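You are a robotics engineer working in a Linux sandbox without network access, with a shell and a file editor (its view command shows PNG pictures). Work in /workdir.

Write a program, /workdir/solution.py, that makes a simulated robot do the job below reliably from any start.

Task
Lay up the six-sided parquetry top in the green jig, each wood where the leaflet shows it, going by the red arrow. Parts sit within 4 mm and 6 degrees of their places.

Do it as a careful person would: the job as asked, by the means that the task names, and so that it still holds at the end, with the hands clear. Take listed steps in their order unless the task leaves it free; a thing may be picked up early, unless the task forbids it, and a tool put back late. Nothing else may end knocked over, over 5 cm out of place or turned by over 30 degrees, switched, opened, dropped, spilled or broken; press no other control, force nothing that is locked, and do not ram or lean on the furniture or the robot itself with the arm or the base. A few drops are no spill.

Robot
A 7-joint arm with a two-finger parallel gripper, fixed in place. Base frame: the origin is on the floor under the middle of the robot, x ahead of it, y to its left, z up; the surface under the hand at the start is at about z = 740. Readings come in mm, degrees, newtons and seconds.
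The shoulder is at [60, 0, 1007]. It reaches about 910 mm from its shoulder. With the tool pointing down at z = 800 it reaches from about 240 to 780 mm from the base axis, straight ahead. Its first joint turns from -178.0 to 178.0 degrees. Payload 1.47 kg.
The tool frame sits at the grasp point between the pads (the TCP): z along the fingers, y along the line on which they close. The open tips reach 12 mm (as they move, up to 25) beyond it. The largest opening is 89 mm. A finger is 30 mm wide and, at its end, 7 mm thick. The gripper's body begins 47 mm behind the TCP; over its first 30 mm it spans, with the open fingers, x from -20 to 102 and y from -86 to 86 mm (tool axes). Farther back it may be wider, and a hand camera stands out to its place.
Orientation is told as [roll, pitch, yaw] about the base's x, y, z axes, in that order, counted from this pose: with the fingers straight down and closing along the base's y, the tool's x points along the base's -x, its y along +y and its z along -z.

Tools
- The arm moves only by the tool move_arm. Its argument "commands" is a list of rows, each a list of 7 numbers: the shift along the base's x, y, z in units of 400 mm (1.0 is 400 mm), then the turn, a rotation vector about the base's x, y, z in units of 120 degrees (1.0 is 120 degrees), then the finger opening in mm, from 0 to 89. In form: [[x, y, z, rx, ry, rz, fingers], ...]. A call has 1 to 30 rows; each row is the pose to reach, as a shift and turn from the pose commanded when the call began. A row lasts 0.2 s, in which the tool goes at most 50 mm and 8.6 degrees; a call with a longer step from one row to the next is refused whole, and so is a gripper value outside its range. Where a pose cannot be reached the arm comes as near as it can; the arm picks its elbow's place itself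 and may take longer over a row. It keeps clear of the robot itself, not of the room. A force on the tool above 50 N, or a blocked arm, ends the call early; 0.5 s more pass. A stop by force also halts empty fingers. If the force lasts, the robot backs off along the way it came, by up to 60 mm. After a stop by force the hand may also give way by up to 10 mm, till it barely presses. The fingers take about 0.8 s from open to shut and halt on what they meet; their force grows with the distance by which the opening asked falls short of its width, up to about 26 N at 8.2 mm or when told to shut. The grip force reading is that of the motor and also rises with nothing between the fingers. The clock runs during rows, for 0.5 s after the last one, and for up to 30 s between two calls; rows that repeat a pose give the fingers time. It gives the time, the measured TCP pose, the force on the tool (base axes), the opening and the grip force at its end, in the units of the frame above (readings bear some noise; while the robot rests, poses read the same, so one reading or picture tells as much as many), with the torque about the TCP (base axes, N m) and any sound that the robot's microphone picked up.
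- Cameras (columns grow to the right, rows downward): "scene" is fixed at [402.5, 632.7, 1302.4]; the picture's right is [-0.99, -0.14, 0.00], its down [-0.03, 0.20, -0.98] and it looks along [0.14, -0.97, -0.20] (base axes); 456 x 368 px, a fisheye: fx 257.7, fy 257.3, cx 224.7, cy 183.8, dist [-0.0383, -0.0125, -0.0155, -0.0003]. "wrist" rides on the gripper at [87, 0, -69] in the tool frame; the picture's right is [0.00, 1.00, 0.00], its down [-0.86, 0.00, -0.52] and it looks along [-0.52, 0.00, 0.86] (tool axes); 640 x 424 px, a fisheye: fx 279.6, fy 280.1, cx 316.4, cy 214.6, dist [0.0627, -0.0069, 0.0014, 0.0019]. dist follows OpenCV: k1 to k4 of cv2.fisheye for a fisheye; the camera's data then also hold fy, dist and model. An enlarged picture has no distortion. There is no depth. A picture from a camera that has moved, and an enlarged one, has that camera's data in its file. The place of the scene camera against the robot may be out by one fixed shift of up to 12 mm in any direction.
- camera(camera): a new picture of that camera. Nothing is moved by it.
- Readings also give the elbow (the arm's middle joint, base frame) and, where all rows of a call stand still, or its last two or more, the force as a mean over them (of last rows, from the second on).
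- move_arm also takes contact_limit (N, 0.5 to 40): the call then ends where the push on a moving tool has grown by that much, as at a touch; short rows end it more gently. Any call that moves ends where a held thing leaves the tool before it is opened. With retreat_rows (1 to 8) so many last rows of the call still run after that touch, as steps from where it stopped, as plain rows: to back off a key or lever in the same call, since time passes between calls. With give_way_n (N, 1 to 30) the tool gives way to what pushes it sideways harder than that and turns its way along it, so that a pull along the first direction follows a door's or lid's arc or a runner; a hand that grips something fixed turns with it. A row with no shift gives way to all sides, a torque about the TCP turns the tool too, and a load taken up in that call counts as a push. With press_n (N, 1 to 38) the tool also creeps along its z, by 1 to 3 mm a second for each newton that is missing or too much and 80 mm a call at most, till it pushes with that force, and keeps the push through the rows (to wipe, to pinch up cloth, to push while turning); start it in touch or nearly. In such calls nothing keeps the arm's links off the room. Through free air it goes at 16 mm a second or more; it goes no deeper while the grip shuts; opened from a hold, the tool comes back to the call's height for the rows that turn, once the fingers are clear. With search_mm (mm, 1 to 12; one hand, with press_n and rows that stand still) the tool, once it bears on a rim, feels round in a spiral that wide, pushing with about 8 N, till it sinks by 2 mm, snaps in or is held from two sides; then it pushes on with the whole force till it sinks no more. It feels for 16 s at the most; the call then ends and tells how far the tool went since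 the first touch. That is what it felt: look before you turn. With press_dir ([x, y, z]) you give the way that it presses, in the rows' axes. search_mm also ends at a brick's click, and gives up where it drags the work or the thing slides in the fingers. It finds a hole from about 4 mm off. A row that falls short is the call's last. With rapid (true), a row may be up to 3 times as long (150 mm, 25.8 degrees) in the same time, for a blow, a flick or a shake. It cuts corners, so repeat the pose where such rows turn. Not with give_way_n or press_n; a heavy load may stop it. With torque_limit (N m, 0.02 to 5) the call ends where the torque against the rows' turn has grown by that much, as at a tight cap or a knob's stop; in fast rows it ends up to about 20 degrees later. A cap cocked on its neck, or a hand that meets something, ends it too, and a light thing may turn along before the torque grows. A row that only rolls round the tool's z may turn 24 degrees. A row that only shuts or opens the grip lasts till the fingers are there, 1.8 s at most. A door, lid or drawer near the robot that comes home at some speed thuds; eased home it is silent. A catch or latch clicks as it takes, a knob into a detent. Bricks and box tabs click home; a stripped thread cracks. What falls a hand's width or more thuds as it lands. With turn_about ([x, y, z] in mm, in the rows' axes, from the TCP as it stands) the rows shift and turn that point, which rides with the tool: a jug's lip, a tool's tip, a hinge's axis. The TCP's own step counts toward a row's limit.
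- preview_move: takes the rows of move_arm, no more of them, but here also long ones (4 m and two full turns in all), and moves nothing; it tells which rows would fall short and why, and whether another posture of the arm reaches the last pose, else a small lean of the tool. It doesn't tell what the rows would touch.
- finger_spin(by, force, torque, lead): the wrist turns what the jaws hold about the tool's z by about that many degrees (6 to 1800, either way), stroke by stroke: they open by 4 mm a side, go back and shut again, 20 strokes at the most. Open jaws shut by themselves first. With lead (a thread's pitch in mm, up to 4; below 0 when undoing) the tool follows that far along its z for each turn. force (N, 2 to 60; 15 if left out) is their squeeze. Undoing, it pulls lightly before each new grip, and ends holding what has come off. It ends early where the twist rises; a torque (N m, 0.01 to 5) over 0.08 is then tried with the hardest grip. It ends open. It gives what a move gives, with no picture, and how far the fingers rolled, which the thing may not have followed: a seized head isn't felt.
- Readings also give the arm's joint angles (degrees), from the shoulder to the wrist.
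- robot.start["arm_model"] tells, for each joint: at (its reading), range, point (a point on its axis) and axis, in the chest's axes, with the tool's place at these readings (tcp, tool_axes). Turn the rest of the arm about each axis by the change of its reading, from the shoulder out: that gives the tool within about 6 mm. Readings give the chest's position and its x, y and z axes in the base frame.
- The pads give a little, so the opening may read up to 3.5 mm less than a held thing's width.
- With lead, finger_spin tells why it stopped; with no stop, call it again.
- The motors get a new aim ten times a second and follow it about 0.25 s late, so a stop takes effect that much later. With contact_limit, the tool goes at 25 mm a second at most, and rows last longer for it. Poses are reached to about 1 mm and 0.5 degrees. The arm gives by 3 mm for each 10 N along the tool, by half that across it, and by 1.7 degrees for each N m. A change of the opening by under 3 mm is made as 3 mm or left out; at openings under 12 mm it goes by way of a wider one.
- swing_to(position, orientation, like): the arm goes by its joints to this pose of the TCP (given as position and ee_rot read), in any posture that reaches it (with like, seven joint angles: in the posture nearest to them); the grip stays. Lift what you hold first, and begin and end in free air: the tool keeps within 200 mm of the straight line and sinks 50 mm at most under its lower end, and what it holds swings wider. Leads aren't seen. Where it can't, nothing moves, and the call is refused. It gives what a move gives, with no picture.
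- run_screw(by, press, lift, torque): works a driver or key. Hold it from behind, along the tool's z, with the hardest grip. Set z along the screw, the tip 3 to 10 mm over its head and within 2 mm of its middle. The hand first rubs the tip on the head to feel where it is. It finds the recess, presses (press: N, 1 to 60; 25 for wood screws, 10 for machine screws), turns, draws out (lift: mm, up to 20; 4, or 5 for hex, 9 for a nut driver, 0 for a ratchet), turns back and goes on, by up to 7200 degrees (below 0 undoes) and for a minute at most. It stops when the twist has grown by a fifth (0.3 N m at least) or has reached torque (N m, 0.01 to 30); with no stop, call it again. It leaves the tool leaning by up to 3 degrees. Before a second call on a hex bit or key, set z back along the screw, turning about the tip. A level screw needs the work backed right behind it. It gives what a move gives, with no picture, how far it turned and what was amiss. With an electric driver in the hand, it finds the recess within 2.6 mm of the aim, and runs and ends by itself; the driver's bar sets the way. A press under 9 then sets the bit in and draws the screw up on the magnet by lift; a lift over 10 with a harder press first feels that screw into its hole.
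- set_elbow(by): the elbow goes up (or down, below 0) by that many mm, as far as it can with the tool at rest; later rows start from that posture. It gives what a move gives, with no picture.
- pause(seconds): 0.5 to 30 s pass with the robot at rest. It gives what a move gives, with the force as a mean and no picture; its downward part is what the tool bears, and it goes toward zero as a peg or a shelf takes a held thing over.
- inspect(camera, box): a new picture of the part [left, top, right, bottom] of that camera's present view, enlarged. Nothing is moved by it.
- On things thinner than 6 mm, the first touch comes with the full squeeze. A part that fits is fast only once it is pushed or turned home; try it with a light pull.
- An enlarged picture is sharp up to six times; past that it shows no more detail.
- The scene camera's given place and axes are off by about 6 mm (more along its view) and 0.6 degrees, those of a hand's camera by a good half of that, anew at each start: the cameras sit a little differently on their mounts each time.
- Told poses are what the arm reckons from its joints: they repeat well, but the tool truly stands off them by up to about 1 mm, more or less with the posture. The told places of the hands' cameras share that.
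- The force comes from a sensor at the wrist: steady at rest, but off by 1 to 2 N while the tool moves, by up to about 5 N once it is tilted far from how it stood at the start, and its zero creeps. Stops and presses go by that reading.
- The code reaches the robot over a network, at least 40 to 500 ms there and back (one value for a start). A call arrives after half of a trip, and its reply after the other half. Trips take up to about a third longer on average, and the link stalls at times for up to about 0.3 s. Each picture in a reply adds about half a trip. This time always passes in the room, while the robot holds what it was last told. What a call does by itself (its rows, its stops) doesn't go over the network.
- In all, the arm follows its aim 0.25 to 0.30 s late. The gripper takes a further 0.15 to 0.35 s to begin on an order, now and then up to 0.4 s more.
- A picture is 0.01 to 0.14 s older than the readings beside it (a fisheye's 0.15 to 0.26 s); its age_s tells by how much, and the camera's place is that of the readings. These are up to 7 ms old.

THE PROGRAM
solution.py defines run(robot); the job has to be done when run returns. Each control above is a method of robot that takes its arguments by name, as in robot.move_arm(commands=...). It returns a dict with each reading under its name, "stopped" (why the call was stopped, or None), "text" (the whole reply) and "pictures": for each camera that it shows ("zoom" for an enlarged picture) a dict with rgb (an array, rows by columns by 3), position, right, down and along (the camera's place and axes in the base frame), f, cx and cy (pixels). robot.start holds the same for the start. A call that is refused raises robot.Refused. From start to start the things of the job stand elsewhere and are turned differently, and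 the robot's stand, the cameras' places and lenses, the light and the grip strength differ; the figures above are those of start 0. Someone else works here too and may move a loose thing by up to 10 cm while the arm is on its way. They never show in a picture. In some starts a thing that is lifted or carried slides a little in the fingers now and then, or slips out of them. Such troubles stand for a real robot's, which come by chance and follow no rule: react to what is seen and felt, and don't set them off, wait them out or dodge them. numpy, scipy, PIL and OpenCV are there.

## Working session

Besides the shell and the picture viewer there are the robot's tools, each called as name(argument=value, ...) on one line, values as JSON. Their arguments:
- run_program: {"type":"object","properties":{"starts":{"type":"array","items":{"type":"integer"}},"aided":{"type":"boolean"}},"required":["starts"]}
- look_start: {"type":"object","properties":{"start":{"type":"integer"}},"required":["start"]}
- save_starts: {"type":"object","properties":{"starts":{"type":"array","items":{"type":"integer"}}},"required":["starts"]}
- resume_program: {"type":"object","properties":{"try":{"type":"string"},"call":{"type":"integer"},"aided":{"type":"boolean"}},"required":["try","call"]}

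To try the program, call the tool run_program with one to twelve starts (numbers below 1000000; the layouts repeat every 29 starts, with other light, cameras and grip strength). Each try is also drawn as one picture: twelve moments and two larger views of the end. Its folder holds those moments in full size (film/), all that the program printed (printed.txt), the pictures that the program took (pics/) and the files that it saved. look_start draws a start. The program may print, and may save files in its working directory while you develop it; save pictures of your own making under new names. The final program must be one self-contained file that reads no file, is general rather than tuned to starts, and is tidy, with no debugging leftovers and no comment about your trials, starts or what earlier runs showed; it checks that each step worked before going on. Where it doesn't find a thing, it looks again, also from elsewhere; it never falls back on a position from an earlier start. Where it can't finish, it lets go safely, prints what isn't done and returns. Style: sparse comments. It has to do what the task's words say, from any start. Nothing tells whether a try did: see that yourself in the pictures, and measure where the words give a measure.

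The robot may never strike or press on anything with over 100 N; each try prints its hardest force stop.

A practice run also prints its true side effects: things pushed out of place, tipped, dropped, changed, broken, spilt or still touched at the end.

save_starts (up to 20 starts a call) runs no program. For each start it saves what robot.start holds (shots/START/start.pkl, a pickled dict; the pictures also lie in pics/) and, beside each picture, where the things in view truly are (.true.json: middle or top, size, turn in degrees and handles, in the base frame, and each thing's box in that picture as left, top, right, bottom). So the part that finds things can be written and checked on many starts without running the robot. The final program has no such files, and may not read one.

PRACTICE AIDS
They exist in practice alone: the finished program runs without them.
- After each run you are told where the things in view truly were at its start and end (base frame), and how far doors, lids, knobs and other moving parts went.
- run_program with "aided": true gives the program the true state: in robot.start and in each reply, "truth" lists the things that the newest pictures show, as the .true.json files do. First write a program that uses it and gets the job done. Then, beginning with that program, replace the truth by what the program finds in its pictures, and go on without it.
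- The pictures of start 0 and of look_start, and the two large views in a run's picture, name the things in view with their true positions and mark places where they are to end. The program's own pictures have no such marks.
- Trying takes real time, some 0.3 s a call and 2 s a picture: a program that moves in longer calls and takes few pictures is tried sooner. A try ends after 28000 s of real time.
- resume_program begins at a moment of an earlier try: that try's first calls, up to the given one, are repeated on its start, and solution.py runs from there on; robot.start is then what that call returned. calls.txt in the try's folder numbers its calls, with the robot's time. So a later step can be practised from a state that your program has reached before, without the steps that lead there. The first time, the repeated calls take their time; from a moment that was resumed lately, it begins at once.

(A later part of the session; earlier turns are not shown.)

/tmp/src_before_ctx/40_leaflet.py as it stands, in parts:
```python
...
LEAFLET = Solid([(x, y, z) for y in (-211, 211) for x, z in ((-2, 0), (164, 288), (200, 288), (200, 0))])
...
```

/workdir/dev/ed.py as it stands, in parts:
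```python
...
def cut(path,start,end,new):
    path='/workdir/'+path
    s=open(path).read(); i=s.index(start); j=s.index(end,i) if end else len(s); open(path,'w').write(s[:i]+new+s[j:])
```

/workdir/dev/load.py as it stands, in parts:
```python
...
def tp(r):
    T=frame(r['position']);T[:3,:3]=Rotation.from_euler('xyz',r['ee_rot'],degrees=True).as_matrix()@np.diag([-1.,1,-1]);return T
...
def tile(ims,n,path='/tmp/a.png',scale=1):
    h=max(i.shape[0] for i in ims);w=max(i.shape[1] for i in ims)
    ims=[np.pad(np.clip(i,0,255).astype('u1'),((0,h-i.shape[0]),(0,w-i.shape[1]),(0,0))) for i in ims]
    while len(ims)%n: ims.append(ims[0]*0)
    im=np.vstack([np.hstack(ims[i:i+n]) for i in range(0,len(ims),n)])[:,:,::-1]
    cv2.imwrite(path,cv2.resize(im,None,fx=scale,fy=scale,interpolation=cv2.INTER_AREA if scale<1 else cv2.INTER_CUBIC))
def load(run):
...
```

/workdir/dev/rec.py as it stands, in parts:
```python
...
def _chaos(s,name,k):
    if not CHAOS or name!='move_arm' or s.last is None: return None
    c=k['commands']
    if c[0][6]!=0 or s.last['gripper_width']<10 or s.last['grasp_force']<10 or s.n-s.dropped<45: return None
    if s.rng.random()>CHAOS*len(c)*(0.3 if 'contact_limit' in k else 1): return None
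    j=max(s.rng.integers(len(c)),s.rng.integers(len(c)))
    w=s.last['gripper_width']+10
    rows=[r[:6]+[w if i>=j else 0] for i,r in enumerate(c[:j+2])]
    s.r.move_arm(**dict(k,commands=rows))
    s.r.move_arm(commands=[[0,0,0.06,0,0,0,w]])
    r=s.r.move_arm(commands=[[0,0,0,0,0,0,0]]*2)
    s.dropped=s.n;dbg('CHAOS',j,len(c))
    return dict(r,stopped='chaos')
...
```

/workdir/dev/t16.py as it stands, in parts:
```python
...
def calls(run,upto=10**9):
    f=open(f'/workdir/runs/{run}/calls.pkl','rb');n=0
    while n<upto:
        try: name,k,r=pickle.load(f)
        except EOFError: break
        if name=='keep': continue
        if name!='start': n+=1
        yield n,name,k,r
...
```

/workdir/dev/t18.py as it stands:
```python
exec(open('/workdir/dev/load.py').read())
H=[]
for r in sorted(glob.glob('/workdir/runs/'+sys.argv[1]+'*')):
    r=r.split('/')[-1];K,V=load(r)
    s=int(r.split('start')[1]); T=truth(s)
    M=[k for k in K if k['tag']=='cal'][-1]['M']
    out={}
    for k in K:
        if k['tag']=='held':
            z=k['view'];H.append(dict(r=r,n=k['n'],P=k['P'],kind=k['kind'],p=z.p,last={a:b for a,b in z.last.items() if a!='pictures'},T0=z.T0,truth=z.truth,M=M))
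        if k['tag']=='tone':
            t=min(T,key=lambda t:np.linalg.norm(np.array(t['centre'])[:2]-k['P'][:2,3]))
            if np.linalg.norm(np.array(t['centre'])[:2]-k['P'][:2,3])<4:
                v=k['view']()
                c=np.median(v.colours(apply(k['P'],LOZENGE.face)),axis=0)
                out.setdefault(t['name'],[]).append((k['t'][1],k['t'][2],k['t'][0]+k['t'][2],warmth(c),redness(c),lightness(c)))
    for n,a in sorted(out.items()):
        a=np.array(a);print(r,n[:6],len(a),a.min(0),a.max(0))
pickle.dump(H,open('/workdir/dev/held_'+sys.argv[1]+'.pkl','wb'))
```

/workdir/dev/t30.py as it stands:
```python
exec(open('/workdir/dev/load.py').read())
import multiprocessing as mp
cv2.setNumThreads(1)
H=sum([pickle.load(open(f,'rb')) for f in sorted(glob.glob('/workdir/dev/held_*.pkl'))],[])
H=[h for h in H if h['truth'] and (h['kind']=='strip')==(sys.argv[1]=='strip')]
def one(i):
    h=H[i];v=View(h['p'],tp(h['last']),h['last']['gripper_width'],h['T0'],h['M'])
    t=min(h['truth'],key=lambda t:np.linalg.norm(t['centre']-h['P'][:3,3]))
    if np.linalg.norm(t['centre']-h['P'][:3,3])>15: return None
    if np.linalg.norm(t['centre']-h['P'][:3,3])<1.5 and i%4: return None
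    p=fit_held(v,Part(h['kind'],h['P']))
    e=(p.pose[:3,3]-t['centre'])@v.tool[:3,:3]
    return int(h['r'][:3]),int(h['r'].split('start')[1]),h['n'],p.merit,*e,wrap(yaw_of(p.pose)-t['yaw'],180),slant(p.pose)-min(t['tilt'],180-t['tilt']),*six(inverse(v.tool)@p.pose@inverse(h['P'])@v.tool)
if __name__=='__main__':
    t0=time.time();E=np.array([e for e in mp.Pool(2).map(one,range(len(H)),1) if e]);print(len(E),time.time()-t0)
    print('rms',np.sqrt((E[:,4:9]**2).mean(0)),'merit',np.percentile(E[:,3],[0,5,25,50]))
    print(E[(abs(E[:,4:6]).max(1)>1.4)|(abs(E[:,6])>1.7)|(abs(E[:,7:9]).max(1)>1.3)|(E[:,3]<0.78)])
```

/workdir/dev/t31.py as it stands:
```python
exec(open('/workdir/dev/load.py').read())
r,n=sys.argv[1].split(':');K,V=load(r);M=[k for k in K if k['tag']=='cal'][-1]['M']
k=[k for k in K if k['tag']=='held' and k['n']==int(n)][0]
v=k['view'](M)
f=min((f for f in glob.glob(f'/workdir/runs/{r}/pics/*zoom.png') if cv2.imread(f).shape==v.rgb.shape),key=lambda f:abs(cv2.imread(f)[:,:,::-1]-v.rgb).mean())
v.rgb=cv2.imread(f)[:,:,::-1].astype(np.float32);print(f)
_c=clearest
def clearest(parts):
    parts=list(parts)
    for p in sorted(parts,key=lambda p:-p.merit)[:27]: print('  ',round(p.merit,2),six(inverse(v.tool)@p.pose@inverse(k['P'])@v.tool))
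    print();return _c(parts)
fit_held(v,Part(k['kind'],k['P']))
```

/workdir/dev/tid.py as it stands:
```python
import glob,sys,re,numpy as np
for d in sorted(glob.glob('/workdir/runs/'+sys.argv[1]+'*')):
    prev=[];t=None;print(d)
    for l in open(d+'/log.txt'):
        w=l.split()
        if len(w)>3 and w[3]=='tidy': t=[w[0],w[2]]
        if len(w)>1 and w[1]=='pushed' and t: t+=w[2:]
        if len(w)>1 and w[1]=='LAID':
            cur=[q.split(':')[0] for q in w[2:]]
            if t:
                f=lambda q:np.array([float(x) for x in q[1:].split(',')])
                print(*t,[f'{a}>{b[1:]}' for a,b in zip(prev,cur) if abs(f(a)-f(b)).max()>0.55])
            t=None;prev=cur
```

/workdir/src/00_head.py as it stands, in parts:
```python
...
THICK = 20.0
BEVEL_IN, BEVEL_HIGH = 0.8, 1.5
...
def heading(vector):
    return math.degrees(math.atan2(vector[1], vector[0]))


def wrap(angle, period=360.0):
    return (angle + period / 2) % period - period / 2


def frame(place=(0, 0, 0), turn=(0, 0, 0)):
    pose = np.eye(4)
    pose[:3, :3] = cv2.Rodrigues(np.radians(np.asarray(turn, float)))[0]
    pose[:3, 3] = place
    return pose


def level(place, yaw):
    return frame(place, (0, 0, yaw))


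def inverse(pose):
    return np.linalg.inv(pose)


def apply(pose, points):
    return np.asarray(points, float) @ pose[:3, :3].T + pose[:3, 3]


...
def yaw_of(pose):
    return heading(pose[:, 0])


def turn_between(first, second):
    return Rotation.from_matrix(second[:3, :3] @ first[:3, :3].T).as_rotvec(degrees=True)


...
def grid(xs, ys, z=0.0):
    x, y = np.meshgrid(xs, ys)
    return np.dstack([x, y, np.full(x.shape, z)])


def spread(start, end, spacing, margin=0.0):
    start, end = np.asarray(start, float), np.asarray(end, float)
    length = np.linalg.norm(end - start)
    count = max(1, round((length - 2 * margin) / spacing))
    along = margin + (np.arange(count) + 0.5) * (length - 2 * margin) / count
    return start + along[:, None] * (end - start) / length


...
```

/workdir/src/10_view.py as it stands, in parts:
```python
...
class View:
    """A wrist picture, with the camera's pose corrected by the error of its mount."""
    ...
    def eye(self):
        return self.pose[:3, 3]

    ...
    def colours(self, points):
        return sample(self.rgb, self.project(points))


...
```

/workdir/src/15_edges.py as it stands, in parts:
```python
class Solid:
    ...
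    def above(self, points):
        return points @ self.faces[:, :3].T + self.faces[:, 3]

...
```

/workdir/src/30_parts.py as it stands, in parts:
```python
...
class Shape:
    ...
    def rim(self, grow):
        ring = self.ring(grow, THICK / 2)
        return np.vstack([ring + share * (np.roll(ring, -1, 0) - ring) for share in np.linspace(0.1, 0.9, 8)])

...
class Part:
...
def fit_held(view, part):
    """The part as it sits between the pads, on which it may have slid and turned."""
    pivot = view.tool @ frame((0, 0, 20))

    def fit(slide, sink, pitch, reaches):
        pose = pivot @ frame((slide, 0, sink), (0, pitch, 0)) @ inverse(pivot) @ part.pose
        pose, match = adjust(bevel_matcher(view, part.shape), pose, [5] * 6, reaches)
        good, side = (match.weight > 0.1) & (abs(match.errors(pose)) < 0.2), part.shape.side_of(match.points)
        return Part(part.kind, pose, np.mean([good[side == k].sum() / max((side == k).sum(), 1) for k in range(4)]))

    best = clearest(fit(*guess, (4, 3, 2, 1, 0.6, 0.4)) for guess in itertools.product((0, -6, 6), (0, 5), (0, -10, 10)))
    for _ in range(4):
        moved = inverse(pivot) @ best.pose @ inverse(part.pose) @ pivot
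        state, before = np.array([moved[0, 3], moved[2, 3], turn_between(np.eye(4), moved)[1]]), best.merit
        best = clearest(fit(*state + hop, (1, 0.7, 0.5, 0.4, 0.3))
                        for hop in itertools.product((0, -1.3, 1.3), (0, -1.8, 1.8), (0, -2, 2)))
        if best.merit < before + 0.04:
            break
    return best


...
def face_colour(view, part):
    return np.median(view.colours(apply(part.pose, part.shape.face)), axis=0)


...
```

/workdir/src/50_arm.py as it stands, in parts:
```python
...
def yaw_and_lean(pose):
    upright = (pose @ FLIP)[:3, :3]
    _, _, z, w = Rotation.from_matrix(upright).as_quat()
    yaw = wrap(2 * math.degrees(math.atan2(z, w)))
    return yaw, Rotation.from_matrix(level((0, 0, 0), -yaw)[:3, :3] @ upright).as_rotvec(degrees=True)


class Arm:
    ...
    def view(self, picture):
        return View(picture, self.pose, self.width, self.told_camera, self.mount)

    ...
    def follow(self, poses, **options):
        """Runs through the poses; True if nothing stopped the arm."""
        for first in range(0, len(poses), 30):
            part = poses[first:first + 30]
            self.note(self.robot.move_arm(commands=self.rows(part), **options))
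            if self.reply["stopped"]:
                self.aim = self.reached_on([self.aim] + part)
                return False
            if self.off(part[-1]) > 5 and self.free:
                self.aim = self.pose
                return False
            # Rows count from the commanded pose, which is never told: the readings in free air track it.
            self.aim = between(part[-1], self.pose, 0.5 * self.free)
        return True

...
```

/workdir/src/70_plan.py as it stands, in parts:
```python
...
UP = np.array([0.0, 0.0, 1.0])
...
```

```bash
cd /workdir && python3 dev/t18.py 014 > /dev/null; python3 - <<'EOF'
exec(open('dev/ed.py').read())
cut('src/30_parts.py','    best = clearest(fit(*guess, (4, 3','def clearest','''    def polish(best):
        for _ in range(4):
            moved = inverse(pivot) @ best.pose @ inverse(part.pose) @ pivot
            state, before = np.array([moved[0, 3], moved[2, 3], turn_between(np.eye(4), moved)[1]]), best.merit
            best = clearest(fit(*state + hop, (1, 0.7, 0.5, 0.4, 0.3))
                            for hop in itertools.product((0, -1.3, 1.3), (0, -1.8, 1.8), (0, -2, 2)))
            if best.merit < before + 0.04 or best.merit > 0.85:
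                break
        return best

    slid = clearest(fit(*guess, (4, 3, 2, 1, 0.6, 0.4))
                    for guess in itertools.product((0, -6, 6), (0, 5), (0, -10, 10)))
    return clearest([polish(Part(part.kind, part.pose)), polish(slid)])


''')
EOF
sed -n '/^def fit_held/,/^def fit_merit/p' src/30_parts.py; python3 dev/t31.py 014_start80:198 | sort -rn -k1 | head -3; python3 dev/t30.py strip
```

```text
def fit_held(view, part):
    """The part as it sits between the pads, on which it may have slid and turned."""
    pivot = view.tool @ frame((0, 0, 20))

    def fit(slide, sink, pitch, reaches):
        pose = pivot @ frame((slide, 0, sink), (0, pitch, 0)) @ inverse(pivot) @ part.pose
        pose, match = adjust(bevel_matcher(view, part.shape), pose, [5] * 6, reaches)
        good, side = (match.weight > 0.1) & (abs(match.errors(pose)) < 0.2), part.shape.side_of(match.points)
        return Part(part.kind, pose, np.mean([good[side == k].sum() / max((side == k).sum(), 1) for k in range(4)]))

    def polish(best):
        for _ in range(4):
            moved = inverse(pivot) @ best.pose @ inverse(part.pose) @ pivot
            state, before = np.array([moved[0, 3], moved[2, 3], turn_between(np.eye(4), moved)[1]]), best.merit
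            best = clearest(fit(*state + hop, (1, 0.7, 0.5, 0.4, 0.3))
                            for hop in itertools.product((0, -1.3, 1.3), (0, -1.8, 1.8), (0, -2, 2)))
            if best.merit < before + 0.04 or best.merit > 0.85:
                break
        return best

    slid = clearest(fit(*guess, (4, 3, 2, 1, 0.6, 0.4))
                    for guess in itertools.product((0, -6, 6), (0, 5), (0, -10, 10)))
    return clearest([polish(Part(part.kind, part.pose)), polish(slid)])


def clearest(parts):
    return max(parts, key=lambda part: part.merit)


def fit_merit(view, shape, pose, others=(), least_seen=0.75):
   0.88 [ 0.07  0.   -0.43  0.1  -0.1   0.23]
   0.88 [ 0.07  0.   -0.43  0.1  -0.1   0.23]
   0.87 [ 0.14  0.03 -0.56  0.15 -0.03  0.24]
83 30.44959545135498
rms [0.57 0.47 0.55 0.35 0.4 ] merit [0.68 0.84 0.88 0.9 ]
[[ 12.     6.   213.     0.68   0.35  -0.17  -0.57   0.12   0.02   4.35   0.25  -1.59   0.6  -11.05  -0.07]
 [ 13.    58.   194.     0.95  -1.47  -1.18  -0.45   0.47   0.18   0.2    0.12   1.07  -0.03  -0.08  -0.07]
 [ 13.    59.   263.     0.8   -1.64  -0.63   1.02  -0.59  -0.49  -4.48   0.82  -2.09   1.71  10.13   0.06]
 [ 14.    83.   175.     0.9    1.69   0.18  -0.14   0.33   0.11  -0.24  -0.08  -0.02  -0.02  -0.02  -0.13]
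 [ 14.    86.   274.     0.94  -0.53  -1.61   0.47  -0.25   0.61  -0.33  -0.06   0.18   0.18   0.17   0.15]]
```

```bash
cd /workdir && python3 dev/t30.py loz; python3 dev/tid.py 014_start76 | cut -c1-200; python3 dev/tid.py 013_start72 | cut -c1-200;  python3 dev/tid.py 013_start59 | cut -c1-200
```

```text
110 48.44879126548767
rms [0.63 0.52 0.64 0.35 0.48] merit [0.8  0.86 0.89 0.92]
[[ 11.    10.   315.     0.98   1.03  -1.56  -0.84   0.01   0.08   0.39   0.12  -0.19   0.26  -0.06  -0.01]
 [ 13.    58.   685.     0.94  -1.81   0.56   0.92   0.66   0.71  -1.67   0.07   2.78  -0.01  -1.4   -0.64]
 [ 13.    72.   370.     0.88   0.03   1.48  -1.8   -0.25   0.31  -0.05   0.23  -0.36   0.09   0.13   0.15]]
/workdir/runs/014_start76
#87 strip 0.11 6.16 []
#96 strip -0.35 5.82 []
#105 strip -0.02 5.94 []
#114 strip 3.59 6.07 ['s-2.0,0.9,2.5>-1.2,0.9,2.0']
#123 strip -0.27 5.61 []
#132 strip -0.04 5.9 []
#141 strip 2.84 5.54 ['s-1.2,0.8,2.0>-1.0,1.6,1.8']
#150 strip 0.51 6.32 ['s-1.0,1.6,1.8>-1.3,1.3,2.4']
#159 strip -0.15 6.39 ['s-1.3,1.3,2.4>0.8,1.0,-1.8']
#168 strip 0.13 5.57 ['s0.8,1.0,-1.8>-1.4,1.0,2.2']
#177 strip -0.32 5.95 []
#186 strip -0.52 5.65 []
#415 maple 0.52 4.03 ['m-0.8,1.2,1.0>-0.3,1.0,1.8']
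#424 maple 0.4 4.81 ['m-0.3,1.0,1.8>-1.1,1.2,0.6']
#433 maple 0.2 4.14 ['m-1.1,1.2,0.6>0.4,0.6,2.6']
#442 maple 0.27 4.67 ['m0.4,0.6,2.6>-0.8,0.7,0.4']
#525 cherry -0.06 4.96 ['m-0.3,0.3,1.2>-0.6,0.6,0.6', 'c-1.2,-1.1,0.6>-0.9,-0.3,0.1']
#612 cherry -0.2 4.38 ['c0.8,0.7,0.8>1.0,0.1,0.4']
/workdir/runs/013_start72
#125 strip 0.01 5.0 ['s0.3,0.8,-1.4>0.1,0.2,-0.2']
#192 strip -0.08 6.08 ['s-0.4,-0.5,0.0>-1.0,0.0,0.4', 's-0.6,-0.2,-0.3>-1.0,0.4,0.3', 's0.3,0.9,-0.2>0.2,0.2,0.1']
#201 strip 0.35 5.7 ['s-1.0,0.0,0.4>-0.3,1.2,0.1', 's-1.0,0.4,0.3>0.5,0.5,0.2', 's-0.1,0.6,-0.4>0.8,-0.4,-0.6', 's0.2,0.2,0.1>0.1,-0.7,-0.1', 's3.0,-0.3,-0.1>1.7,-0.5,0.1']
#249 strip -0.29 4.05 ['s-0.3,1.5,0.3>-0.8,0.1,0.0', 's0.9,0.5,-0.1>-0.5,-0.1,-0.2', 's0.9,-0.5,-0.3>-0.4,0.4,-0.1', 's0.1,-0.7,-0.5>-0.1,0.3,-0.1', 's-0.9,-0.4,-0.1>0.6,-0.3,-0.1', 's-1.1,1.0,-0.0>-0
#277 maple -0.46 4.72 ['s0.2,0.3,-0.3>0.8,0.4,-0.5', 'm0.4,-1.6,0.4>-0.2,-0.5,-0.1']
#306 maple 0.17 5.33 ['s-1.0,0.1,0.5>-0.7,0.2,-0.1', 's-0.0,0.6,-0.6>-0.2,0.4,0.2', 'm-1.0,1.0,0.3>-0.5,0.4,0.6', 'm0.2,0.6,2.6>-0.1,0.4,1.7']
#335 maple -0.32 8.69 ['m-1.5,0.8,0.6>-0.8,0.4,0.6', 'm-1.0,5.2,1.1>0.4,1.1,1.3']
#344 maple 0.23 4.32 ['s0.2,-0.4,-0.1>-0.4,-0.4,0.1', 's0.4,-0.3,-0.0>-0.3,-0.2,-0.0', 'm0.4,1.1,1.3>1.0,1.1,0.6']
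#353 maple 1.14 4.29 ['m1.0,1.1,0.6>0.8,0.5,0.1']
#382 maple -0.1 5.15 ['m0.3,1.5,1.3>-0.4,0.9,0.0']
#411 cherry 0.59 6.14 ['s-0.3,-0.7,-0.2>0.5,0.0,-0.5', 'c1.5,1.5,2.0>1.2,0.9,1.2']
#420 cherry 0.01 5.06 ['c1.2,0.9,1.2>1.0,-0.1,0.3']
#449 cherry -0.58 4.94 ['s-0.7,-0.4,0.1>0.0,-0.5,0.0', 's-0.5,-0.7,-0.4>0.3,-0.3,-0.2', 'm-0.5,-0.7,0.3>0.1,-0.9,0.6', 'c-0.0,0.3,0.2>-0.7,-0.3,0.8', 'c-1.4,-1.2,0.1>-1.2,-0.0,-0.3']
#498 cherry 0.65 4.63 ['s-0.2,-0.5,-0.1>-0.3,0.8,-0.1', 's-0.4,-0.4,-0.1>0.2,0.4,0.1', 's-0.4,0.2,-0.2>0.7,-0.1,-0.2', 's-0.1,0.2,0.1>0.2,-1.0,-0.1', 's0.7,-0.1,0.0>-0.3,-0.6,0.0', 's0.4,-0.4,0.1>-0.8
/workdir/runs/013_start59
#298 strip 0.21 4.64 []
#307 strip 0.31 4.05 ['s0.0,0.6,-1.3>-0.6,0.2,-0.1']
#316 strip 0.03 4.88 ['s-0.6,0.2,-0.1>-0.2,0.8,-0.5', 's2.2,-0.1,0.0>1.6,-0.3,0.2']
#325 strip -0.09 5.19 ['s2.4,-0.2,-0.1>1.6,0.1,-0.1']
#354 strip 0.57 4.13 ['s0.0,0.9,-1.0>-0.8,0.9,-0.4']
#435 maple -0.33 4.1 ['s0.9,-0.4,0.1>0.2,-0.5,0.1']
#444 maple -0.18 4.22 ['m0.9,-1.4,0.5>0.3,-0.6,-0.1']
#473 maple 0.27 4.9 ['m0.8,-2.1,1.4>0.2,-0.5,1.7']
#502 maple -0.35 5.14 ['m-0.1,-1.2,1.7>0.3,-0.9,-0.2']
#531 maple 0.36 4.47 ['m-0.6,1.1,-0.3>-0.2,0.5,-0.1', 'm0.5,-0.9,0.5>0.1,-0.6,-0.1', 'c-0.5,0.3,-0.2>0.2,0.4,-0.2']
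#540 maple 0.12 3.98 ['s0.7,-0.1,0.0>0.1,-0.1,0.0', 's0.1,-0.1,0.0>0.9,1.1,0.0', 's-0.1,0.2,0.3>0.9,0.3,-0.1', 's0.8,-0.3,0.1>-0.0,-0.2,0.3', 's1.1,-0.1,0.1>0.7,0.9,-0.1', 'm-0.2,0.5,-0.1>0.1,-0.3,-0.
#549 maple -0.05 5.72 ['s0.9,1.1,0.0>-0.2,0.2,0.0', 's0.9,0.3,-0.1>0.0,0.4,0.5', 's-0.0,-0.2,0.3>1.2,0.0,0.1', 's0.7,0.9,-0.1>1.6,-0.4,-0.1', 'm0.1,-0.3,-0.1>-0.3,0.9,-0.4', 'm-0.0,0.3,-0.2>0.2,-0.8,-
#578 cherry 0.49 4.63 ['s0.5,-0.4,0.0>-0.1,0.0,0.0', 's-0.3,-0.2,-0.1>0.4,-0.3,0.0', 'c0.4,0.7,1.9>0.1,-0.1,2.1']
```

```bash
cd /workdir && awk '{n=$1; sub(/#/,"",n); if (n+0>=44 && n+0<=66) print}' runs/014_start75/log.txt | sed -E "s/\[//g;s/\]//g;s/, / /g;s/move_arm/m/;s/'contact_limit'/cl/;s/^ +//; s/ T [-0-9. ]* w/ w/" | cut -c1-250
```

```text
44 m 4  80.0 461.2 -238.2 773.6 -55.2 0.0 114.2 F 0.1 -0.2 0.4 w 24.5 0.1 q -166 -51 112 137 111 92 -56 
45 m 3  81.3 460.9 -237.7 833.8 -55.1 0.0 114.2 F -0.2 -0.4 0.0 w 24.5 0.0 q -157 -44 101 139 104 90 -51 
46 m 11  84.2 477.2 -204.8 913.8 0.2 20.0 153.1 F -0.2 0.0 -0.6 w 88.7 0.1 q -116 -68 75 136 79 70 -50 
47 camera  
48 m 3  86.2 490.9 -133.8 924.6 0.2 9.5 153.5 F 0.0 0.0 -0.2 w 88.7 0.1 q -112 -68 73 128 68 81 -37 
49 inspect 212 9 521 293 
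50 m 5  88.0 445.7 -255.3 929.2 -0.3 5.8 153.5 F 0.2 0.4 -0.3 w 88.7 0.1 q -132 -60 76 123 63 81 -51 
51 inspect 111 9 427 290 
52 m 5  89.9 394.2 -176.0 903.7 0.1 29.9 153.6 F 0.4 0.0 0.0 w 88.7 0.0 q -95 -74 67 160 88 64 -57 
53 inspect 142 9 471 305 
#53 STRAY strip 0.84 491.99 -223.24 750.54 yaw -66.4 tilt 89.28 true (492.0 -223.0 751.0 114.0 90)
54 m 8  97.9 492.1 -224.0 839.1 0.1 0.0 113.4 F -0.1 0.5 0.5 w 34.0 0.1 q -136 -68 90 117 70 81 -5 
#54 MOVE strip shift 77 491.99 -223.24 750.55 -78.86 51.6 -51.6 r 486 lean 0.0 open 34.0
55 m 4  99.3 492.1 -222.8 805.8 0.0 0.0 113.5 F -0.1 0.5 0.0 w 34.0 0.1 q -137 -71 93 118 74 78 -6 
56 m 6 {cl: 4} 101.2 492.2 -223.0 778.3 0.0 0.0 113.5 F -0.1 0.4 0.0 w 34.0 0.0 q -138 -72 97 119 77 76 -7 
57 m 2  102.6 492.1 -223.0 778.3 0.0 0.0 113.5 F -0.2 0.5 -0.1 w 20.1 27.2 q -138 -72 97 118 77 76 -7 
58 m 3  103.9 491.7 -222.8 825.3 0.1 0.0 113.5 F 0.0 0.2 -0.6 w 20.1 27.2 q -136 -70 91 118 72 80 -6 
59 m 24  109.4 457.1 -241.6 817.8 54.9 -0.3 -86.2 F 0.1 -0.6 -0.1 w 20.1 26.6 q -131 -115 101 156 170 116 -176 
60 m 2  110.6 458.4 -241.1 796.7 55.2 0.1 -86.7 F -0.3 0.0 -0.4 w 20.1 26.9 q -130 -115 106 155 174 114 -176 
61 m 7 {cl: 3} 111.8 458.2 -240.0 789.2 55.0 0.5 -86.8 F -0.1 -0.4 -0.1 w 20.1 26.6 q -129 -116 107 154 175 113 -176 
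62 m 2  113.3 458.3 -239.7 789.2 55.0 0.5 -87.3 F -0.1 0.2 0.2 w 24.0 0.0 q -128 -115 108 154 175 112 -175 
63 m 4  114.9 439.4 -239.1 793.9 55.0 0.5 -87.8 F 0.0 -0.4 0.2 w 24.0 0.1 q -128 -116 109 158 175 115 -176 
64 m 3  116.2 438.3 -240.8 853.7 54.9 0.5 -87.0 F -0.3 -0.6 -0.1 w 24.0 0.1 q -134 -114 94 160 164 123 -175 
65 m 20  120.8 457.7 -224.3 913.2 0.0 20.2 150.6 F -0.1 -0.1 0.3 w 88.7 0.1 q -124 -87 70 137 89 89 -53 
66 camera  
```

```bash
cd /workdir && grep -E "LAID|sight" runs/014_start76/log.txt | head -30 | cut -c1-120; python3 - <<'EOF'
exec(open('/workdir/dev/load.py').read())
K,V=load('014_start76')
ims=[]
for k in K:
    if k['tag']=='top' and k['n']<200:
        z=k['view'];p=k['laid'][0][2]
        t=min(z.truth,key=lambda t:np.linalg.norm(t['centre']-p[:3,3]));print(k['n'],t['centre'],t['yaw'],p[:2,3],yaw_of(p))
        if k['n'] in (86,167): ims.append(z().rgb)
tile(ims,2)
EOF
```

```text
#76 sight 296 0.9
#86 sight 460 1.0
#86 LAID s-1.9,1.1,2.4:0.5:1.0
#88 sight 333 0.83
#95 sight 462 1.0
#95 LAID s-1.9,1.0,2.2:0.5:1.0
#97 sight 336 0.88
#104 sight 460 1.0
#104 LAID s-2.0,1.1,2.2:0.5:1.0
#106 sight 336 0.85
#113 sight 462 1.0
#113 LAID s-2.0,0.9,2.5:0.5:1.0
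#115 sight 333 0.86
#122 sight 460 1.0
#122 LAID s-1.2,0.9,2.0:0.5:1.0
#124 sight 334 0.87
#131 sight 462 1.0
#131 LAID s-1.2,0.9,2.3:0.5:1.0
#133 sight 331 0.88
#140 sight 460 1.0
#140 LAID s-1.2,0.8,2.0:0.5:1.0
#142 sight 332 0.86
#149 sight 461 1.0
#149 LAID s-1.0,1.6,1.8:0.5:1.0
#151 sight 334 0.88
#158 sight 461 1.0
#158 LAID s-1.3,1.3,2.4:0.5:1.0
#160 sight 332 0.63
#167 sight 460 1.0
#167 LAID s0.8,1.0,-1.8:0.5:1.0
86 [430.0, 493.0, 759.0] -15.0 [428.85 492.62] 165.18911802246723
95 [430.0, 493.0, 759.0] -15.0 [430.4  491.07] 167.56911802246725
104 [430.0, 493.0, 759.0] -15.0 [430.4  491.22] 167.35911802246724
113 [430.0, 493.0, 759.0] -15.0 [430.55 491.07] 167.35911802246724
122 [429.0, 493.0, 759.0] -15.0 [430.55 491.22] 167.70911802246724
131 [429.0, 493.0, 759.0] -15.0 [429.75 491.42] 167.14911802246723
140 [429.0, 493.0, 759.0] -15.0 [429.75 491.42] 167.49911802246726
149 [429.0, 492.0, 759.0] -15.0 [429.8  491.52] 167.21911802246723
158 [429.0, 492.0, 759.0] -15.0 [429.4  490.77] 167.00911802246725
167 [429.0, 493.0, 759.0] -15.0 [429.8  491.02] 167.56911802246725
176 [430.0, 493.0, 759.0] -15.0 [427.8  491.87] 163.36911802246726
185 [430.0, 493.0, 759.0] -15.0 [429.95 491.27] 167.42911802246726
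194 [430.0, 493.0, 759.0] -15.0 [429.8  491.42] 167.21911802246723
```

View /tmp/a.png

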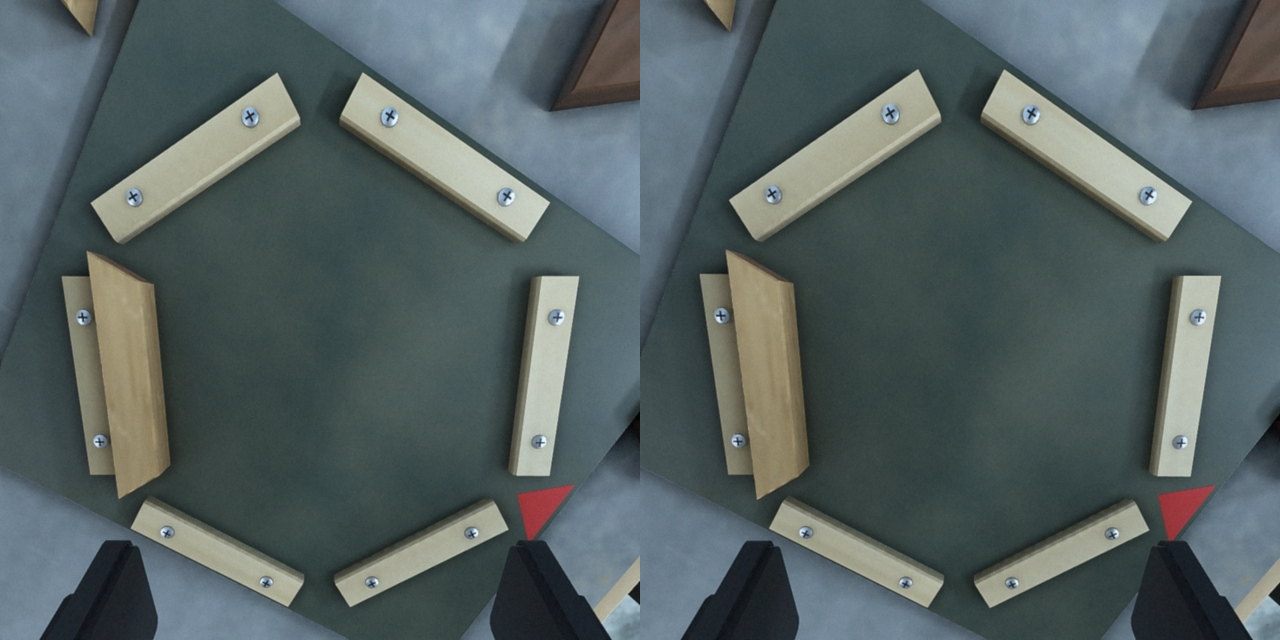

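```bash
cd /workdir && cat dev/mk_top.py; grep -l "top.pkl" dev/*.py; cat dev/t15.py | head -40; cat dev/ed.py
```

```text
exec(open('/workdir/dev/load.py').read())
D=[]
for s in (20,21,19,4):
    K,V=load(f'010_start{s}')
    cal=[k for k in K if k['tag']=='cal'][-1]
    for k in [k for k in K if k['tag']=='top'][:24]:
        D.append(dict(s=s,n=k['n'],laid=k['laid'],pose=k['pose'],p=k['view'].p,last={a:b for a,b in k['view'].last.items() if a!='pictures'},T0=k['view'].T0,truth=k['view'].truth,J=cal['J'],M=cal['M']))
pickle.dump(D,open('/workdir/dev/top.pkl','wb'));print(len(D))
dev/mk_top.py
dev/t17.py
exec(open('/workdir/dev/load.py').read())
cal=pickle.load(open('/workdir/dev/cal007.pkl','rb'))
K,V=load('009_start20');c=[k for k in K if k['tag']=='cal'][0];l=[k for k in K if k['tag']=='leaf'][0]
plan=read_plan(l['view'](c['M']),l['L'])
print([(p.kind[0],p.pose[:2,3].round(),round(yaw_of(p.pose))) for p in plan])
for i in map(int,sys.argv[1:]):
    class R: start=pickle.load(open(f'/workdir/shots/{i}/start.pkl','rb'))
    job=Job(R);b=job.bench;arm=job.arm
    b.jig=cal[i][1] if i in cal else spot_jig(arm.first_view,740)
    if b.jig is None: print(i,'no jig');continue
    b.leaflet=b.table@frame((260,0,0));b.slots=border_plan()+plan
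    for t in truth(i):
        k='strip' if 'strip' in t['name'] else t['name'].split()[0]
        b.loose.append(Part(k,level((*t['centre'][:2],b.table[2,3]+10),t['yaw'])));b.table_spots.append(np.array(t['centre']))

    def st(s): x,y,z=apply(inverse(s),arm.shoulder);return math.hypot(math.hypot(x,y)-76,z+246.8)
    if i==19: print('call33',st(tp(dict(position=[468.1,505.7,990],ee_rot=[0,13.9,112.6]))))
    for p in b.loose:
        if arm.radius(p.pose)<765: continue
        res=[]
        for roll in (0,8,14,20,25):
            best=(999,)
            for (n,ac),side,sg,pitch,off in itertools.product(p.shape.grips[:-1],(1,-1),(1,-1),range(-30,51,10),(0,-16,16,-36,36) if p.kind=='strip' else (0,-10,10)):
                base=level(p.pose[:3,3],heading(side*p.pose[:3,:3]@n)-90)
                T=base@frame((off,0,abs(pitch)/10),(sg*roll,0,0))@frame(turn=(0,pitch,0))@frame((0,0,25))@FLIP
                if st(T)<best[0] and abs(arm.wrist(T))<160 and b.clearance(T,33)>1: best=(round(st(T)),pitch,off)
            res.append(best)
        print(i,p.kind,round(arm.radius(p.pose)),res)
def sub(path,old,new,cnt=1):
    path='/workdir/'+path
    s=open(path).read(); assert s.count(old)>=1,(path,old); open(path,'w').write(s.replace(old,new,cnt))
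def cut(path,start,end,new):
    path='/workdir/'+path
    s=open(path).read(); i=s.index(start); j=s.index(end,i) if end else len(s); open(path,'w').write(s[:i]+new+s[j:])
```

```bash
cd /workdir && cat > dev/mk_top.py <<'EOF'
exec(open('/workdir/dev/load.py').read())
D=[]
for r in sorted(glob.glob('/workdir/runs/01[34]*')):
    r=r.split('/')[-1];K,V=load(r)
    cal=[k for k in K if k['tag']=='cal'][-1]
    seen=set()
    for k in [k for k in K if k['tag']=='top']:
        if len(k['laid']) in seen or len(k['laid']) not in (1,3,6,8,10,12,15): continue
        seen.add(len(k['laid']))
        D.append(dict(s=r,n=k['n'],laid=k['laid'],pose=k['pose'],p=k['view'].p,last={a:b for a,b in k['view'].last.items() if a!='pictures'},T0=k['view'].T0,truth=k['view'].truth,J=cal['J'],M=cal['M']))
pickle.dump(D,open('/workdir/dev/top.pkl','wb'));print(len(D))
EOF
python3 dev/mk_top.py
cat > dev/t32.py <<'EOF'
exec(open('/workdir/dev/load.py').read())
import multiprocessing as mp
cv2.setNumThreads(1)
D=pickle.load(open('/workdir/dev/top.pkl','rb'))
def track2(view, part):
    colour, pose = face_colour(view, part), part.pose
    rims = np.array([[part.shape.rim(edge + grow) - (0, 0, drop) for grow in (-1.4, -0.5, 0.5, 1.2)]
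                     for edge, drop in ((-BEVEL_IN, 0), (0, THICK - BEVEL_HIGH))])
    for step in (2.0, 1.0, 0.4, 0.15):
        span = step * np.arange(-4, 5)
        turned, shifts = [pose @ level((0, 0, 0), 1.4 * turn) for turn in span], grid(span, span).reshape(-1, 3)
        points = np.array([apply(trial, rims) for trial in turned])[:, None] + shifts[:, None, None, None]
        unlike = np.tanh(np.linalg.norm(np.log((view.colours(points) + 12) / (colour + 12)), axis=-1) / 0.6)
        u = unlike.reshape(*unlike.shape[:-1], 8, 4).mean(-2)
        merits = np.einsum("...gs,g->...s", u, (-0.5, -0.5, 0.5, 0.5))
        merits = merits.max(-2).mean(-1) if MODE==1 else (merits[...,0,:]+merits[...,1,:].clip(0)).mean(-1)
        turn, shift = np.unravel_index(merits.argmax(), merits.shape)
        pose = frame(shifts[shift]) @ turned[turn]
    return Part(part.kind, pose, merits.max())
def one(i):
    global MODE
    d=D[i];v=View(d['p'],tp(d['last']),d['last']['gripper_width'],d['T0'],d['M']);v.pose=d['pose'];out=[]
    for s,kind,P in d['laid'][-4:]:
        t=min(d['truth'],key=lambda t:np.linalg.norm(t['centre']-P[:3,3]))
        if np.linalg.norm(t['centre']-P[:3,3])>10: continue
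        row=[int(d['s'].split('start')[1]),d['n'],s]
        for MODE,f in ((0,track),(1,track2),(2,track2)):
            p=f(v,Part(kind,P));row+=[np.linalg.norm((p.pose[:3,3]-t['centre'])[:2]),wrap(yaw_of(p.pose)-t['yaw'],180),p.merit]
        out.append(row)
    return out
if __name__=='__main__':
    t0=time.time();E=np.array(sum(mp.Pool(2).map(one,range(len(D)),1),[]));print(len(E),time.time()-t0)
    for m in (E[:,2]<6,E[:,2]>=6): print('rms',np.sqrt((E[m,3:]**2).mean(0)),'min merit',E[m,5::3].min(0))
    print(E[(E[:,3::3].max(1)>1.9)|(abs(E[:,4::3]).max(1)>1.4)])
EOF
python3 dev/t32.py
```

```text
161
544 59.50035810470581
rms [0.84 0.34 0.64 0.83 0.27 0.64 0.87 0.35 0.74] min merit [0.49 0.49 0.57]
rms [0.87 0.43 0.73 1.09 0.52 0.77 1.09 0.5  0.94] min merit [0.52 0.52 0.54]
[[ 63.   453.    14.     0.43   0.07   0.75   0.43   0.07   0.75   3.08  -1.26   0.71]
 [ 64.   436.    11.     0.47   1.12   0.71   0.47   1.12   0.71   0.61   1.47   0.89]
 [ 65.   320.     9.     1.48   1.56   0.59   0.53  -0.75   0.77   0.62   0.09   0.88]
 [ 66.   481.     9.     1.71   0.06   0.69   2.    -0.36   0.77   2.08   0.2    1.07]
 [ 66.   530.     6.     1.98  -0.36   0.7    1.98  -0.36   0.7    1.98  -0.36   0.76]
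 [ 66.   597.     9.     1.81   0.06   0.69   1.98  -0.43   0.76   2.14   0.13   1.06]
 [ 66.   597.    10.     1.25  -0.15   0.57   0.89  -1.2    0.64   0.89  -1.48   0.77]
 [ 72.   334.     9.     1.79  -0.1    0.83   2.05   0.25   0.88   1.93   0.11   1.05]
 [ 74.   320.     9.     0.81  -0.07   0.66   0.36   1.33   0.71   0.44   1.89   0.92]
 [ 76.    86.     0.     1.97   2.57   0.53   2.79   0.19   0.59   2.74   0.19   0.67]
 [ 76.   234.     1.     1.99  -0.86   0.61   1.99  -0.86   0.61   1.3   -0.23   0.72]
 [ 76.   611.    14.     0.24   0.19   0.8    7.77   1.03   0.63   8.51   1.03   0.63]
 [ 83.   437.    13.     0.51  -0.42   0.78   7.97   0.42   0.54   7.3   -0.42   0.55]
 [ 86.   328.     9.     1.93   0.11   0.69   1.4   -0.66   0.74   1.79  -0.1    0.94]
 [ 86.   417.     8.     1.61   0.27   0.61   2.14   1.32   0.66   1.81   0.69   0.78]
 [ 86.   417.     9.     1.92  -0.24   0.73   1.54  -0.8    0.76   1.77  -0.24   0.96]
 [ 86.   490.    11.     1.99  -0.1    0.74   1.99  -0.1    0.74   1.99  -0.1    0.75]
 [ 86.   490.    12.     1.94  -0.17   0.74   1.94  -0.17   0.74   1.94  -0.38   0.9 ]]
```

```bash
cd /workdir && cat > dev/q3.py <<'EOF'
import glob,re,sys,numpy as np
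for d in sorted(glob.glob('/workdir/runs/'+sys.argv[1]+'*')):
    Q=np.array([[int(l.split()[0])]+eval(re.search(r' q (\[.*?\])',l).group(1)) for l in open(d+'/log.txt') if ' q [' in l])
    bad=Q[abs(Q[:,3])>45]
    print(d[-11:],len(Q),'q3 pct',np.percentile(abs(Q[:,3]),[50,90,99,100]).round(),'q5',np.percentile(abs(Q[:,5]),[50,90,99,100]).round(),'q2',Q[:,2].min(),'n bad',len(bad),bad[:,0].min() if len(bad) else '',bad[:,0].max() if len(bad) else '')
EOF
python3 dev/q3.py 01[34]; awk '{n=$1; sub(/#/,"",n); if (n+0>=34 && n+0<=44) print}' runs/014_start75/log.txt | sed -E "s/\[//g;s/\]//g;s/, / /g;s/move_arm/m/;s/'contact_limit'/cl/;s/^ +//; s/ T [-0-9. ]* w/ w/" | cut -c1-250
```

```text
013_start58 519 q3 pct [ 63. 125. 143. 150.] q5 [ 29.  49. 150. 176.] q2 -61 n bad 363 16 715
013_start59 537 q3 pct [ 41. 106. 132. 139.] q5 [ 22.  58. 133. 136.] q2 -58 n bad 251 16 723
013_start60 440 q3 pct [ 19. 123. 147. 153.] q5 [ 5. 27. 53. 91.] q2 -80 n bad 77 14 322
013_start61 369 q3 pct [ 21.  60. 142. 144.] q5 [  8.  31.  84. 167.] q2 -62 n bad 71 16 170
013_start63 411 q3 pct [ 44.  62. 115. 119.] q5 [ 24.  46. 106. 122.] q2 -46 n bad 183 16 526
013_start64 394 q3 pct [ 51.  71. 100. 109.] q5 [ 31.  56. 104. 108.] q2 -18 n bad 242 16 509
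013_start65 374 q3 pct [24. 49. 86. 91.] q5 [14. 37. 69. 75.] q2 -19 n bad 56 14 230
013_start66 557 q3 pct [112. 136. 148. 152.] q5 [ 38.  57. 160. 165.] q2 -76 n bad 458 16 753
013_start70 402 q3 pct [ 16.  38. 104. 121.] q5 [ 5. 26. 86. 89.] q2 -67 n bad 31 16 343
013_start71 447 q3 pct [124. 144. 152. 155.] q5 [ 31.  55. 143. 146.] q2 -72 n bad 389 16 570
013_start72 437 q3 pct [ 76. 138. 151. 153.] q5 [20. 40. 59. 66.] q2 -61 n bad 313 16 565
013_start73 761 q3 pct [ 43. 114. 136. 152.] q5 [ 21.  72. 126. 175.] q2 -94 n bad 372 16 1045
014_start74 367 q3 pct [ 72. 111. 135. 136.] q5 [40. 81. 91. 99.] q2 -99 n bad 264 16 422
014_start75 457 q3 pct [ 87. 118. 152. 154.] q5 [ 57.  88. 175. 176.] q2 -116 n bad 410 25 585
014_start76 536 q3 pct [ 26.  90. 120. 126.] q5 [ 18.  48. 122. 124.] q2 -73 n bad 93 16 556
014_start79 472 q3 pct [ 62. 142. 149. 150.] q5 [ 26.  47. 120. 168.] q2 -71 n bad 320 16 615
014_start80 474 q3 pct [ 99. 130. 136. 138.] q5 [34. 51. 59. 78.] q2 -64 n bad 400 16 608
014_start81 425 q3 pct [ 70.  90. 130. 137.] q5 [ 44.  92. 108. 109.] q2 -100 n bad 295 16 476
014_start82 424 q3 pct [ 40.  77. 136. 146.] q5 [ 26.  43.  99. 111.] q2 -67 n bad 179 16 522
014_start83 390 q3 pct [ 60. 114. 127. 129.] q5 [ 34.  61. 136. 137.] q2 -66 n bad 276 16 496
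014_start84 482 q3 pct [22. 56. 73. 79.] q5 [ 12.  36. 167. 169.] q2 -40 n bad 112 16 615
014_start85 386 q3 pct [ 94. 131. 151. 152.] q5 [45. 80. 85. 99.] q2 -98 n bad 377 14 499
014_start86 422 q3 pct [ 24.  94. 119. 120.] q5 [ 19.  56. 149. 157.] q2 -60 n bad 119 16 429
34 camera  
#34 survey {'strip': 6 'maple': 4 'cherry': 4 'walnut': 4} 469 625 577 466
35 m 10  63.0 580.6 281.2 837.5 0.1 0.2 94.2 F 0.2 0.5 0.3 w 34.3 0.1 q -100 -63 104 92 63 77 80 
#35 MOVE strip shift 77 580.68 281.91 749.8 67.32 72.26 72.26 r 592 lean 0.0 open 34.0
36 m 4  64.5 581.0 282.4 805.7 0.1 0.2 94.2 F 0.0 -0.1 -0.1 w 34.3 0.1 q -101 -66 106 92 65 74 80 
37 m 6 {cl: 4} 66.3 581.0 282.0 778.1 0.1 -0.3 94.2 F -0.1 0.0 0.1 w 34.3 0.0 q -102 -67 109 93 67 72 79 
38 m 2  68.0 580.8 282.1 777.9 0.2 -0.3 94.2 F -0.2 -0.1 0.2 w 21.6 26.9 q -102 -67 109 93 67 72 79 
39 m 3  69.2 580.4 282.4 825.5 0.2 -0.3 94.2 F -0.4 0.4 -0.4 w 21.6 27.0 q -101 -64 105 92 64 76 80 
40 m 18  73.5 479.5 -228.9 817.2 -55.2 -0.1 113.9 F -0.6 0.2 -0.7 w 21.6 26.3 q -158 -45 106 138 108 88 -50 
41 m 2  74.5 478.4 -230.0 796.6 -55.2 0.0 113.8 F -0.2 -0.1 -0.7 w 21.6 27.6 q -160 -48 109 137 110 89 -52 
42 m 7 {cl: 3} 76.9 479.4 -229.3 769.8 -55.1 0.0 113.8 F 0.0 0.7 0.5 w 21.6 26.4 q -164 -51 114 136 113 89 -55 stopped in row 7: the force on the tool changed by as much as was asked; the commanded pose now lies on the ro
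43 m 2  78.6 479.5 -229.6 770.3 -55.2 0.0 114.3 F 0.3 -0.1 2.1 w 24.5 0.1 q -164 -51 114 136 113 90 -55 
44 m 4  80.0 461.2 -238.2 773.6 -55.2 0.0 114.2 F 0.1 -0.2 0.4 w 24.5 0.1 q -166 -51 112 137 111 92 -56 
```

```bash
cd /workdir && cat > dev/t33.py <<'EOF'
exec(open('/workdir/dev/load.py').read())
for d in sorted(glob.glob('/workdir/runs/'+sys.argv[1]+'*')):
    f=open(d+'/calls.pkl','rb');R=[];L=None;n=0;short=[]
    while True:
        try: name,k,r=pickle.load(f)
        except EOFError: break
        if name=='keep':
            if k['tag']=='leaf': L=k['L']
            continue
        if name=='start': S=np.array(r["chest position"])+np.array(r["arm_model"]["point"][1])@np.array(r["chest axes"])
        else: n+=1
        if isinstance(r,dict) and 'elbow' in r:
            T=tp(r);W=apply(T,(0,0,-246.8));e=np.array(r['elbow']);u=(W-S)/np.linalg.norm(W-S)
            side=np.cross(UP,u);side/=np.linalg.norm(side);up=np.cross(u,side)
            sw=math.degrees(math.atan2((e-S)@side,(e-S)@up))
            gap=999 if L is None else LEAFLET.above(apply(inverse(L),spread(e,W,20))).max(1).min()
            wr=wrap(180+heading(T[:3,3]-S)-yaw_and_lean(T)[0])
            R.append((n,sw,e[2],gap,wrap(r['joint angles'][6]-wr),abs(r['joint angles'][6]),abs(r['joint angles'][0])))
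    R=np.array(R);print(d[-11:],'swivel',np.percentile(abs(R[:,1]),[50,90,100]).round(),'elbow z',R[:,2].min(),'leaf gap %.0f'%R[:,3].min(),'wrist err',np.percentile(abs(R[:,4]),[50,90,100]).round(),'q7max',R[:,5].max(),'q1max',R[:,6].max())
EOF
python3 dev/t33.py 01[34]; grep -l set_elbow runs/*/log.txt runs/*/calls.txt 2>/dev/null | head
```

```text
013_start58 swivel [22. 41. 62.] elbow z 1020.9 leaf gap 163 wrist err [ 19.  34. 145.] q7max 131.1 q1max 175.3
013_start59 swivel [ 14.  45. 107.] elbow z 1052.1 leaf gap 162 wrist err [ 16.  41. 146.] q7max 175.1 q1max 163.3
013_start60 swivel [ 3. 24. 84.] elbow z 1059.0 leaf gap 164 wrist err [ 4. 21. 52.] q7max 144.7 q1max 175.2
013_start61 swivel [  5.  25. 177.] elbow z 985.9 leaf gap 197 wrist err [  5.  20. 167.] q7max 151.9 q1max 140.6
013_start63 swivel [17. 37. 64.] elbow z 1023.0 leaf gap 164 wrist err [ 17.  27. 114.] q7max 136.6 q1max 156.9
013_start64 swivel [25. 49. 65.] elbow z 1028.0 leaf gap 187 wrist err [19. 34. 90.] q7max 153.9 q1max 175.2
013_start65 swivel [ 8. 29. 65.] elbow z 1007.9 leaf gap 194 wrist err [ 9. 24. 74.] q7max 143.8 q1max 129.3
013_start66 swivel [30. 53. 73.] elbow z 1037.1 leaf gap 187 wrist err [ 24.  39. 151.] q7max 137.2 q1max 156.0
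013_start70 swivel [ 3. 16. 69.] elbow z 1080.2 leaf gap 202 wrist err [ 4. 17. 91.] q7max 160.3 q1max 175.4
013_start71 swivel [23. 40. 65.] elbow z 1052.0 leaf gap 193 wrist err [ 20.  36. 126.] q7max 125.2 q1max 133.6
013_start72 swivel [12. 37. 62.] elbow z 1089.1 leaf gap 159 wrist err [15. 29. 77.] q7max 148.0 q1max 155.3
013_start73 swivel [ 13.  67. 170.] elbow z 927.0 leaf gap 91 wrist err [ 14.  50. 175.] q7max 175.6 q1max 175.5
014_start74 swivel [31. 82. 99.] elbow z 979.0 leaf gap 155 wrist err [25. 46. 56.] q7max 152.7 q1max 175.4
014_start75 swivel [ 45.  83. 119.] elbow z 864.0 leaf gap 142 wrist err [ 35.  52. 170.] q7max 175.9 q1max 175.5
014_start76 swivel [13. 40. 72.] elbow z 1028.9 leaf gap 206 wrist err [ 12.  32. 140.] q7max 147.7 q1max 175.5
014_start79 swivel [ 18.  34. 171.] elbow z 1000.7 leaf gap 137 wrist err [ 17.  31. 168.] q7max 153.3 q1max 162.6
014_start80 swivel [27. 46. 63.] elbow z 981.2 leaf gap 152 wrist err [23. 34. 86.] q7max 145.0 q1max 175.4
014_start81 swivel [ 34.  95. 108.] elbow z 965.0 leaf gap 102 wrist err [27. 50. 60.] q7max 140.1 q1max 175.6
014_start82 swivel [21. 39. 69.] elbow z 1055.1 leaf gap 222 wrist err [ 16.  28. 107.] q7max 124.6 q1max 175.2
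014_start83 swivel [24. 53. 66.] elbow z 1035.0 leaf gap 180 wrist err [ 23.  42. 110.] q7max 144.4 q1max 162.4
014_start84 swivel [11. 31. 85.] elbow z 976.0 leaf gap 221 wrist err [  8.  24. 168.] q7max 175.2 q1max 121.5
014_start85 swivel [32. 81. 96.] elbow z 983.9 leaf gap 158 wrist err [31. 52. 59.] q7max 142.4 q1max 175.5
014_start86 swivel [10. 47. 95.] elbow z 1063.1 leaf gap 195 wrist err [ 11.  38. 150.] q7max 175.8 q1max 175.4
```

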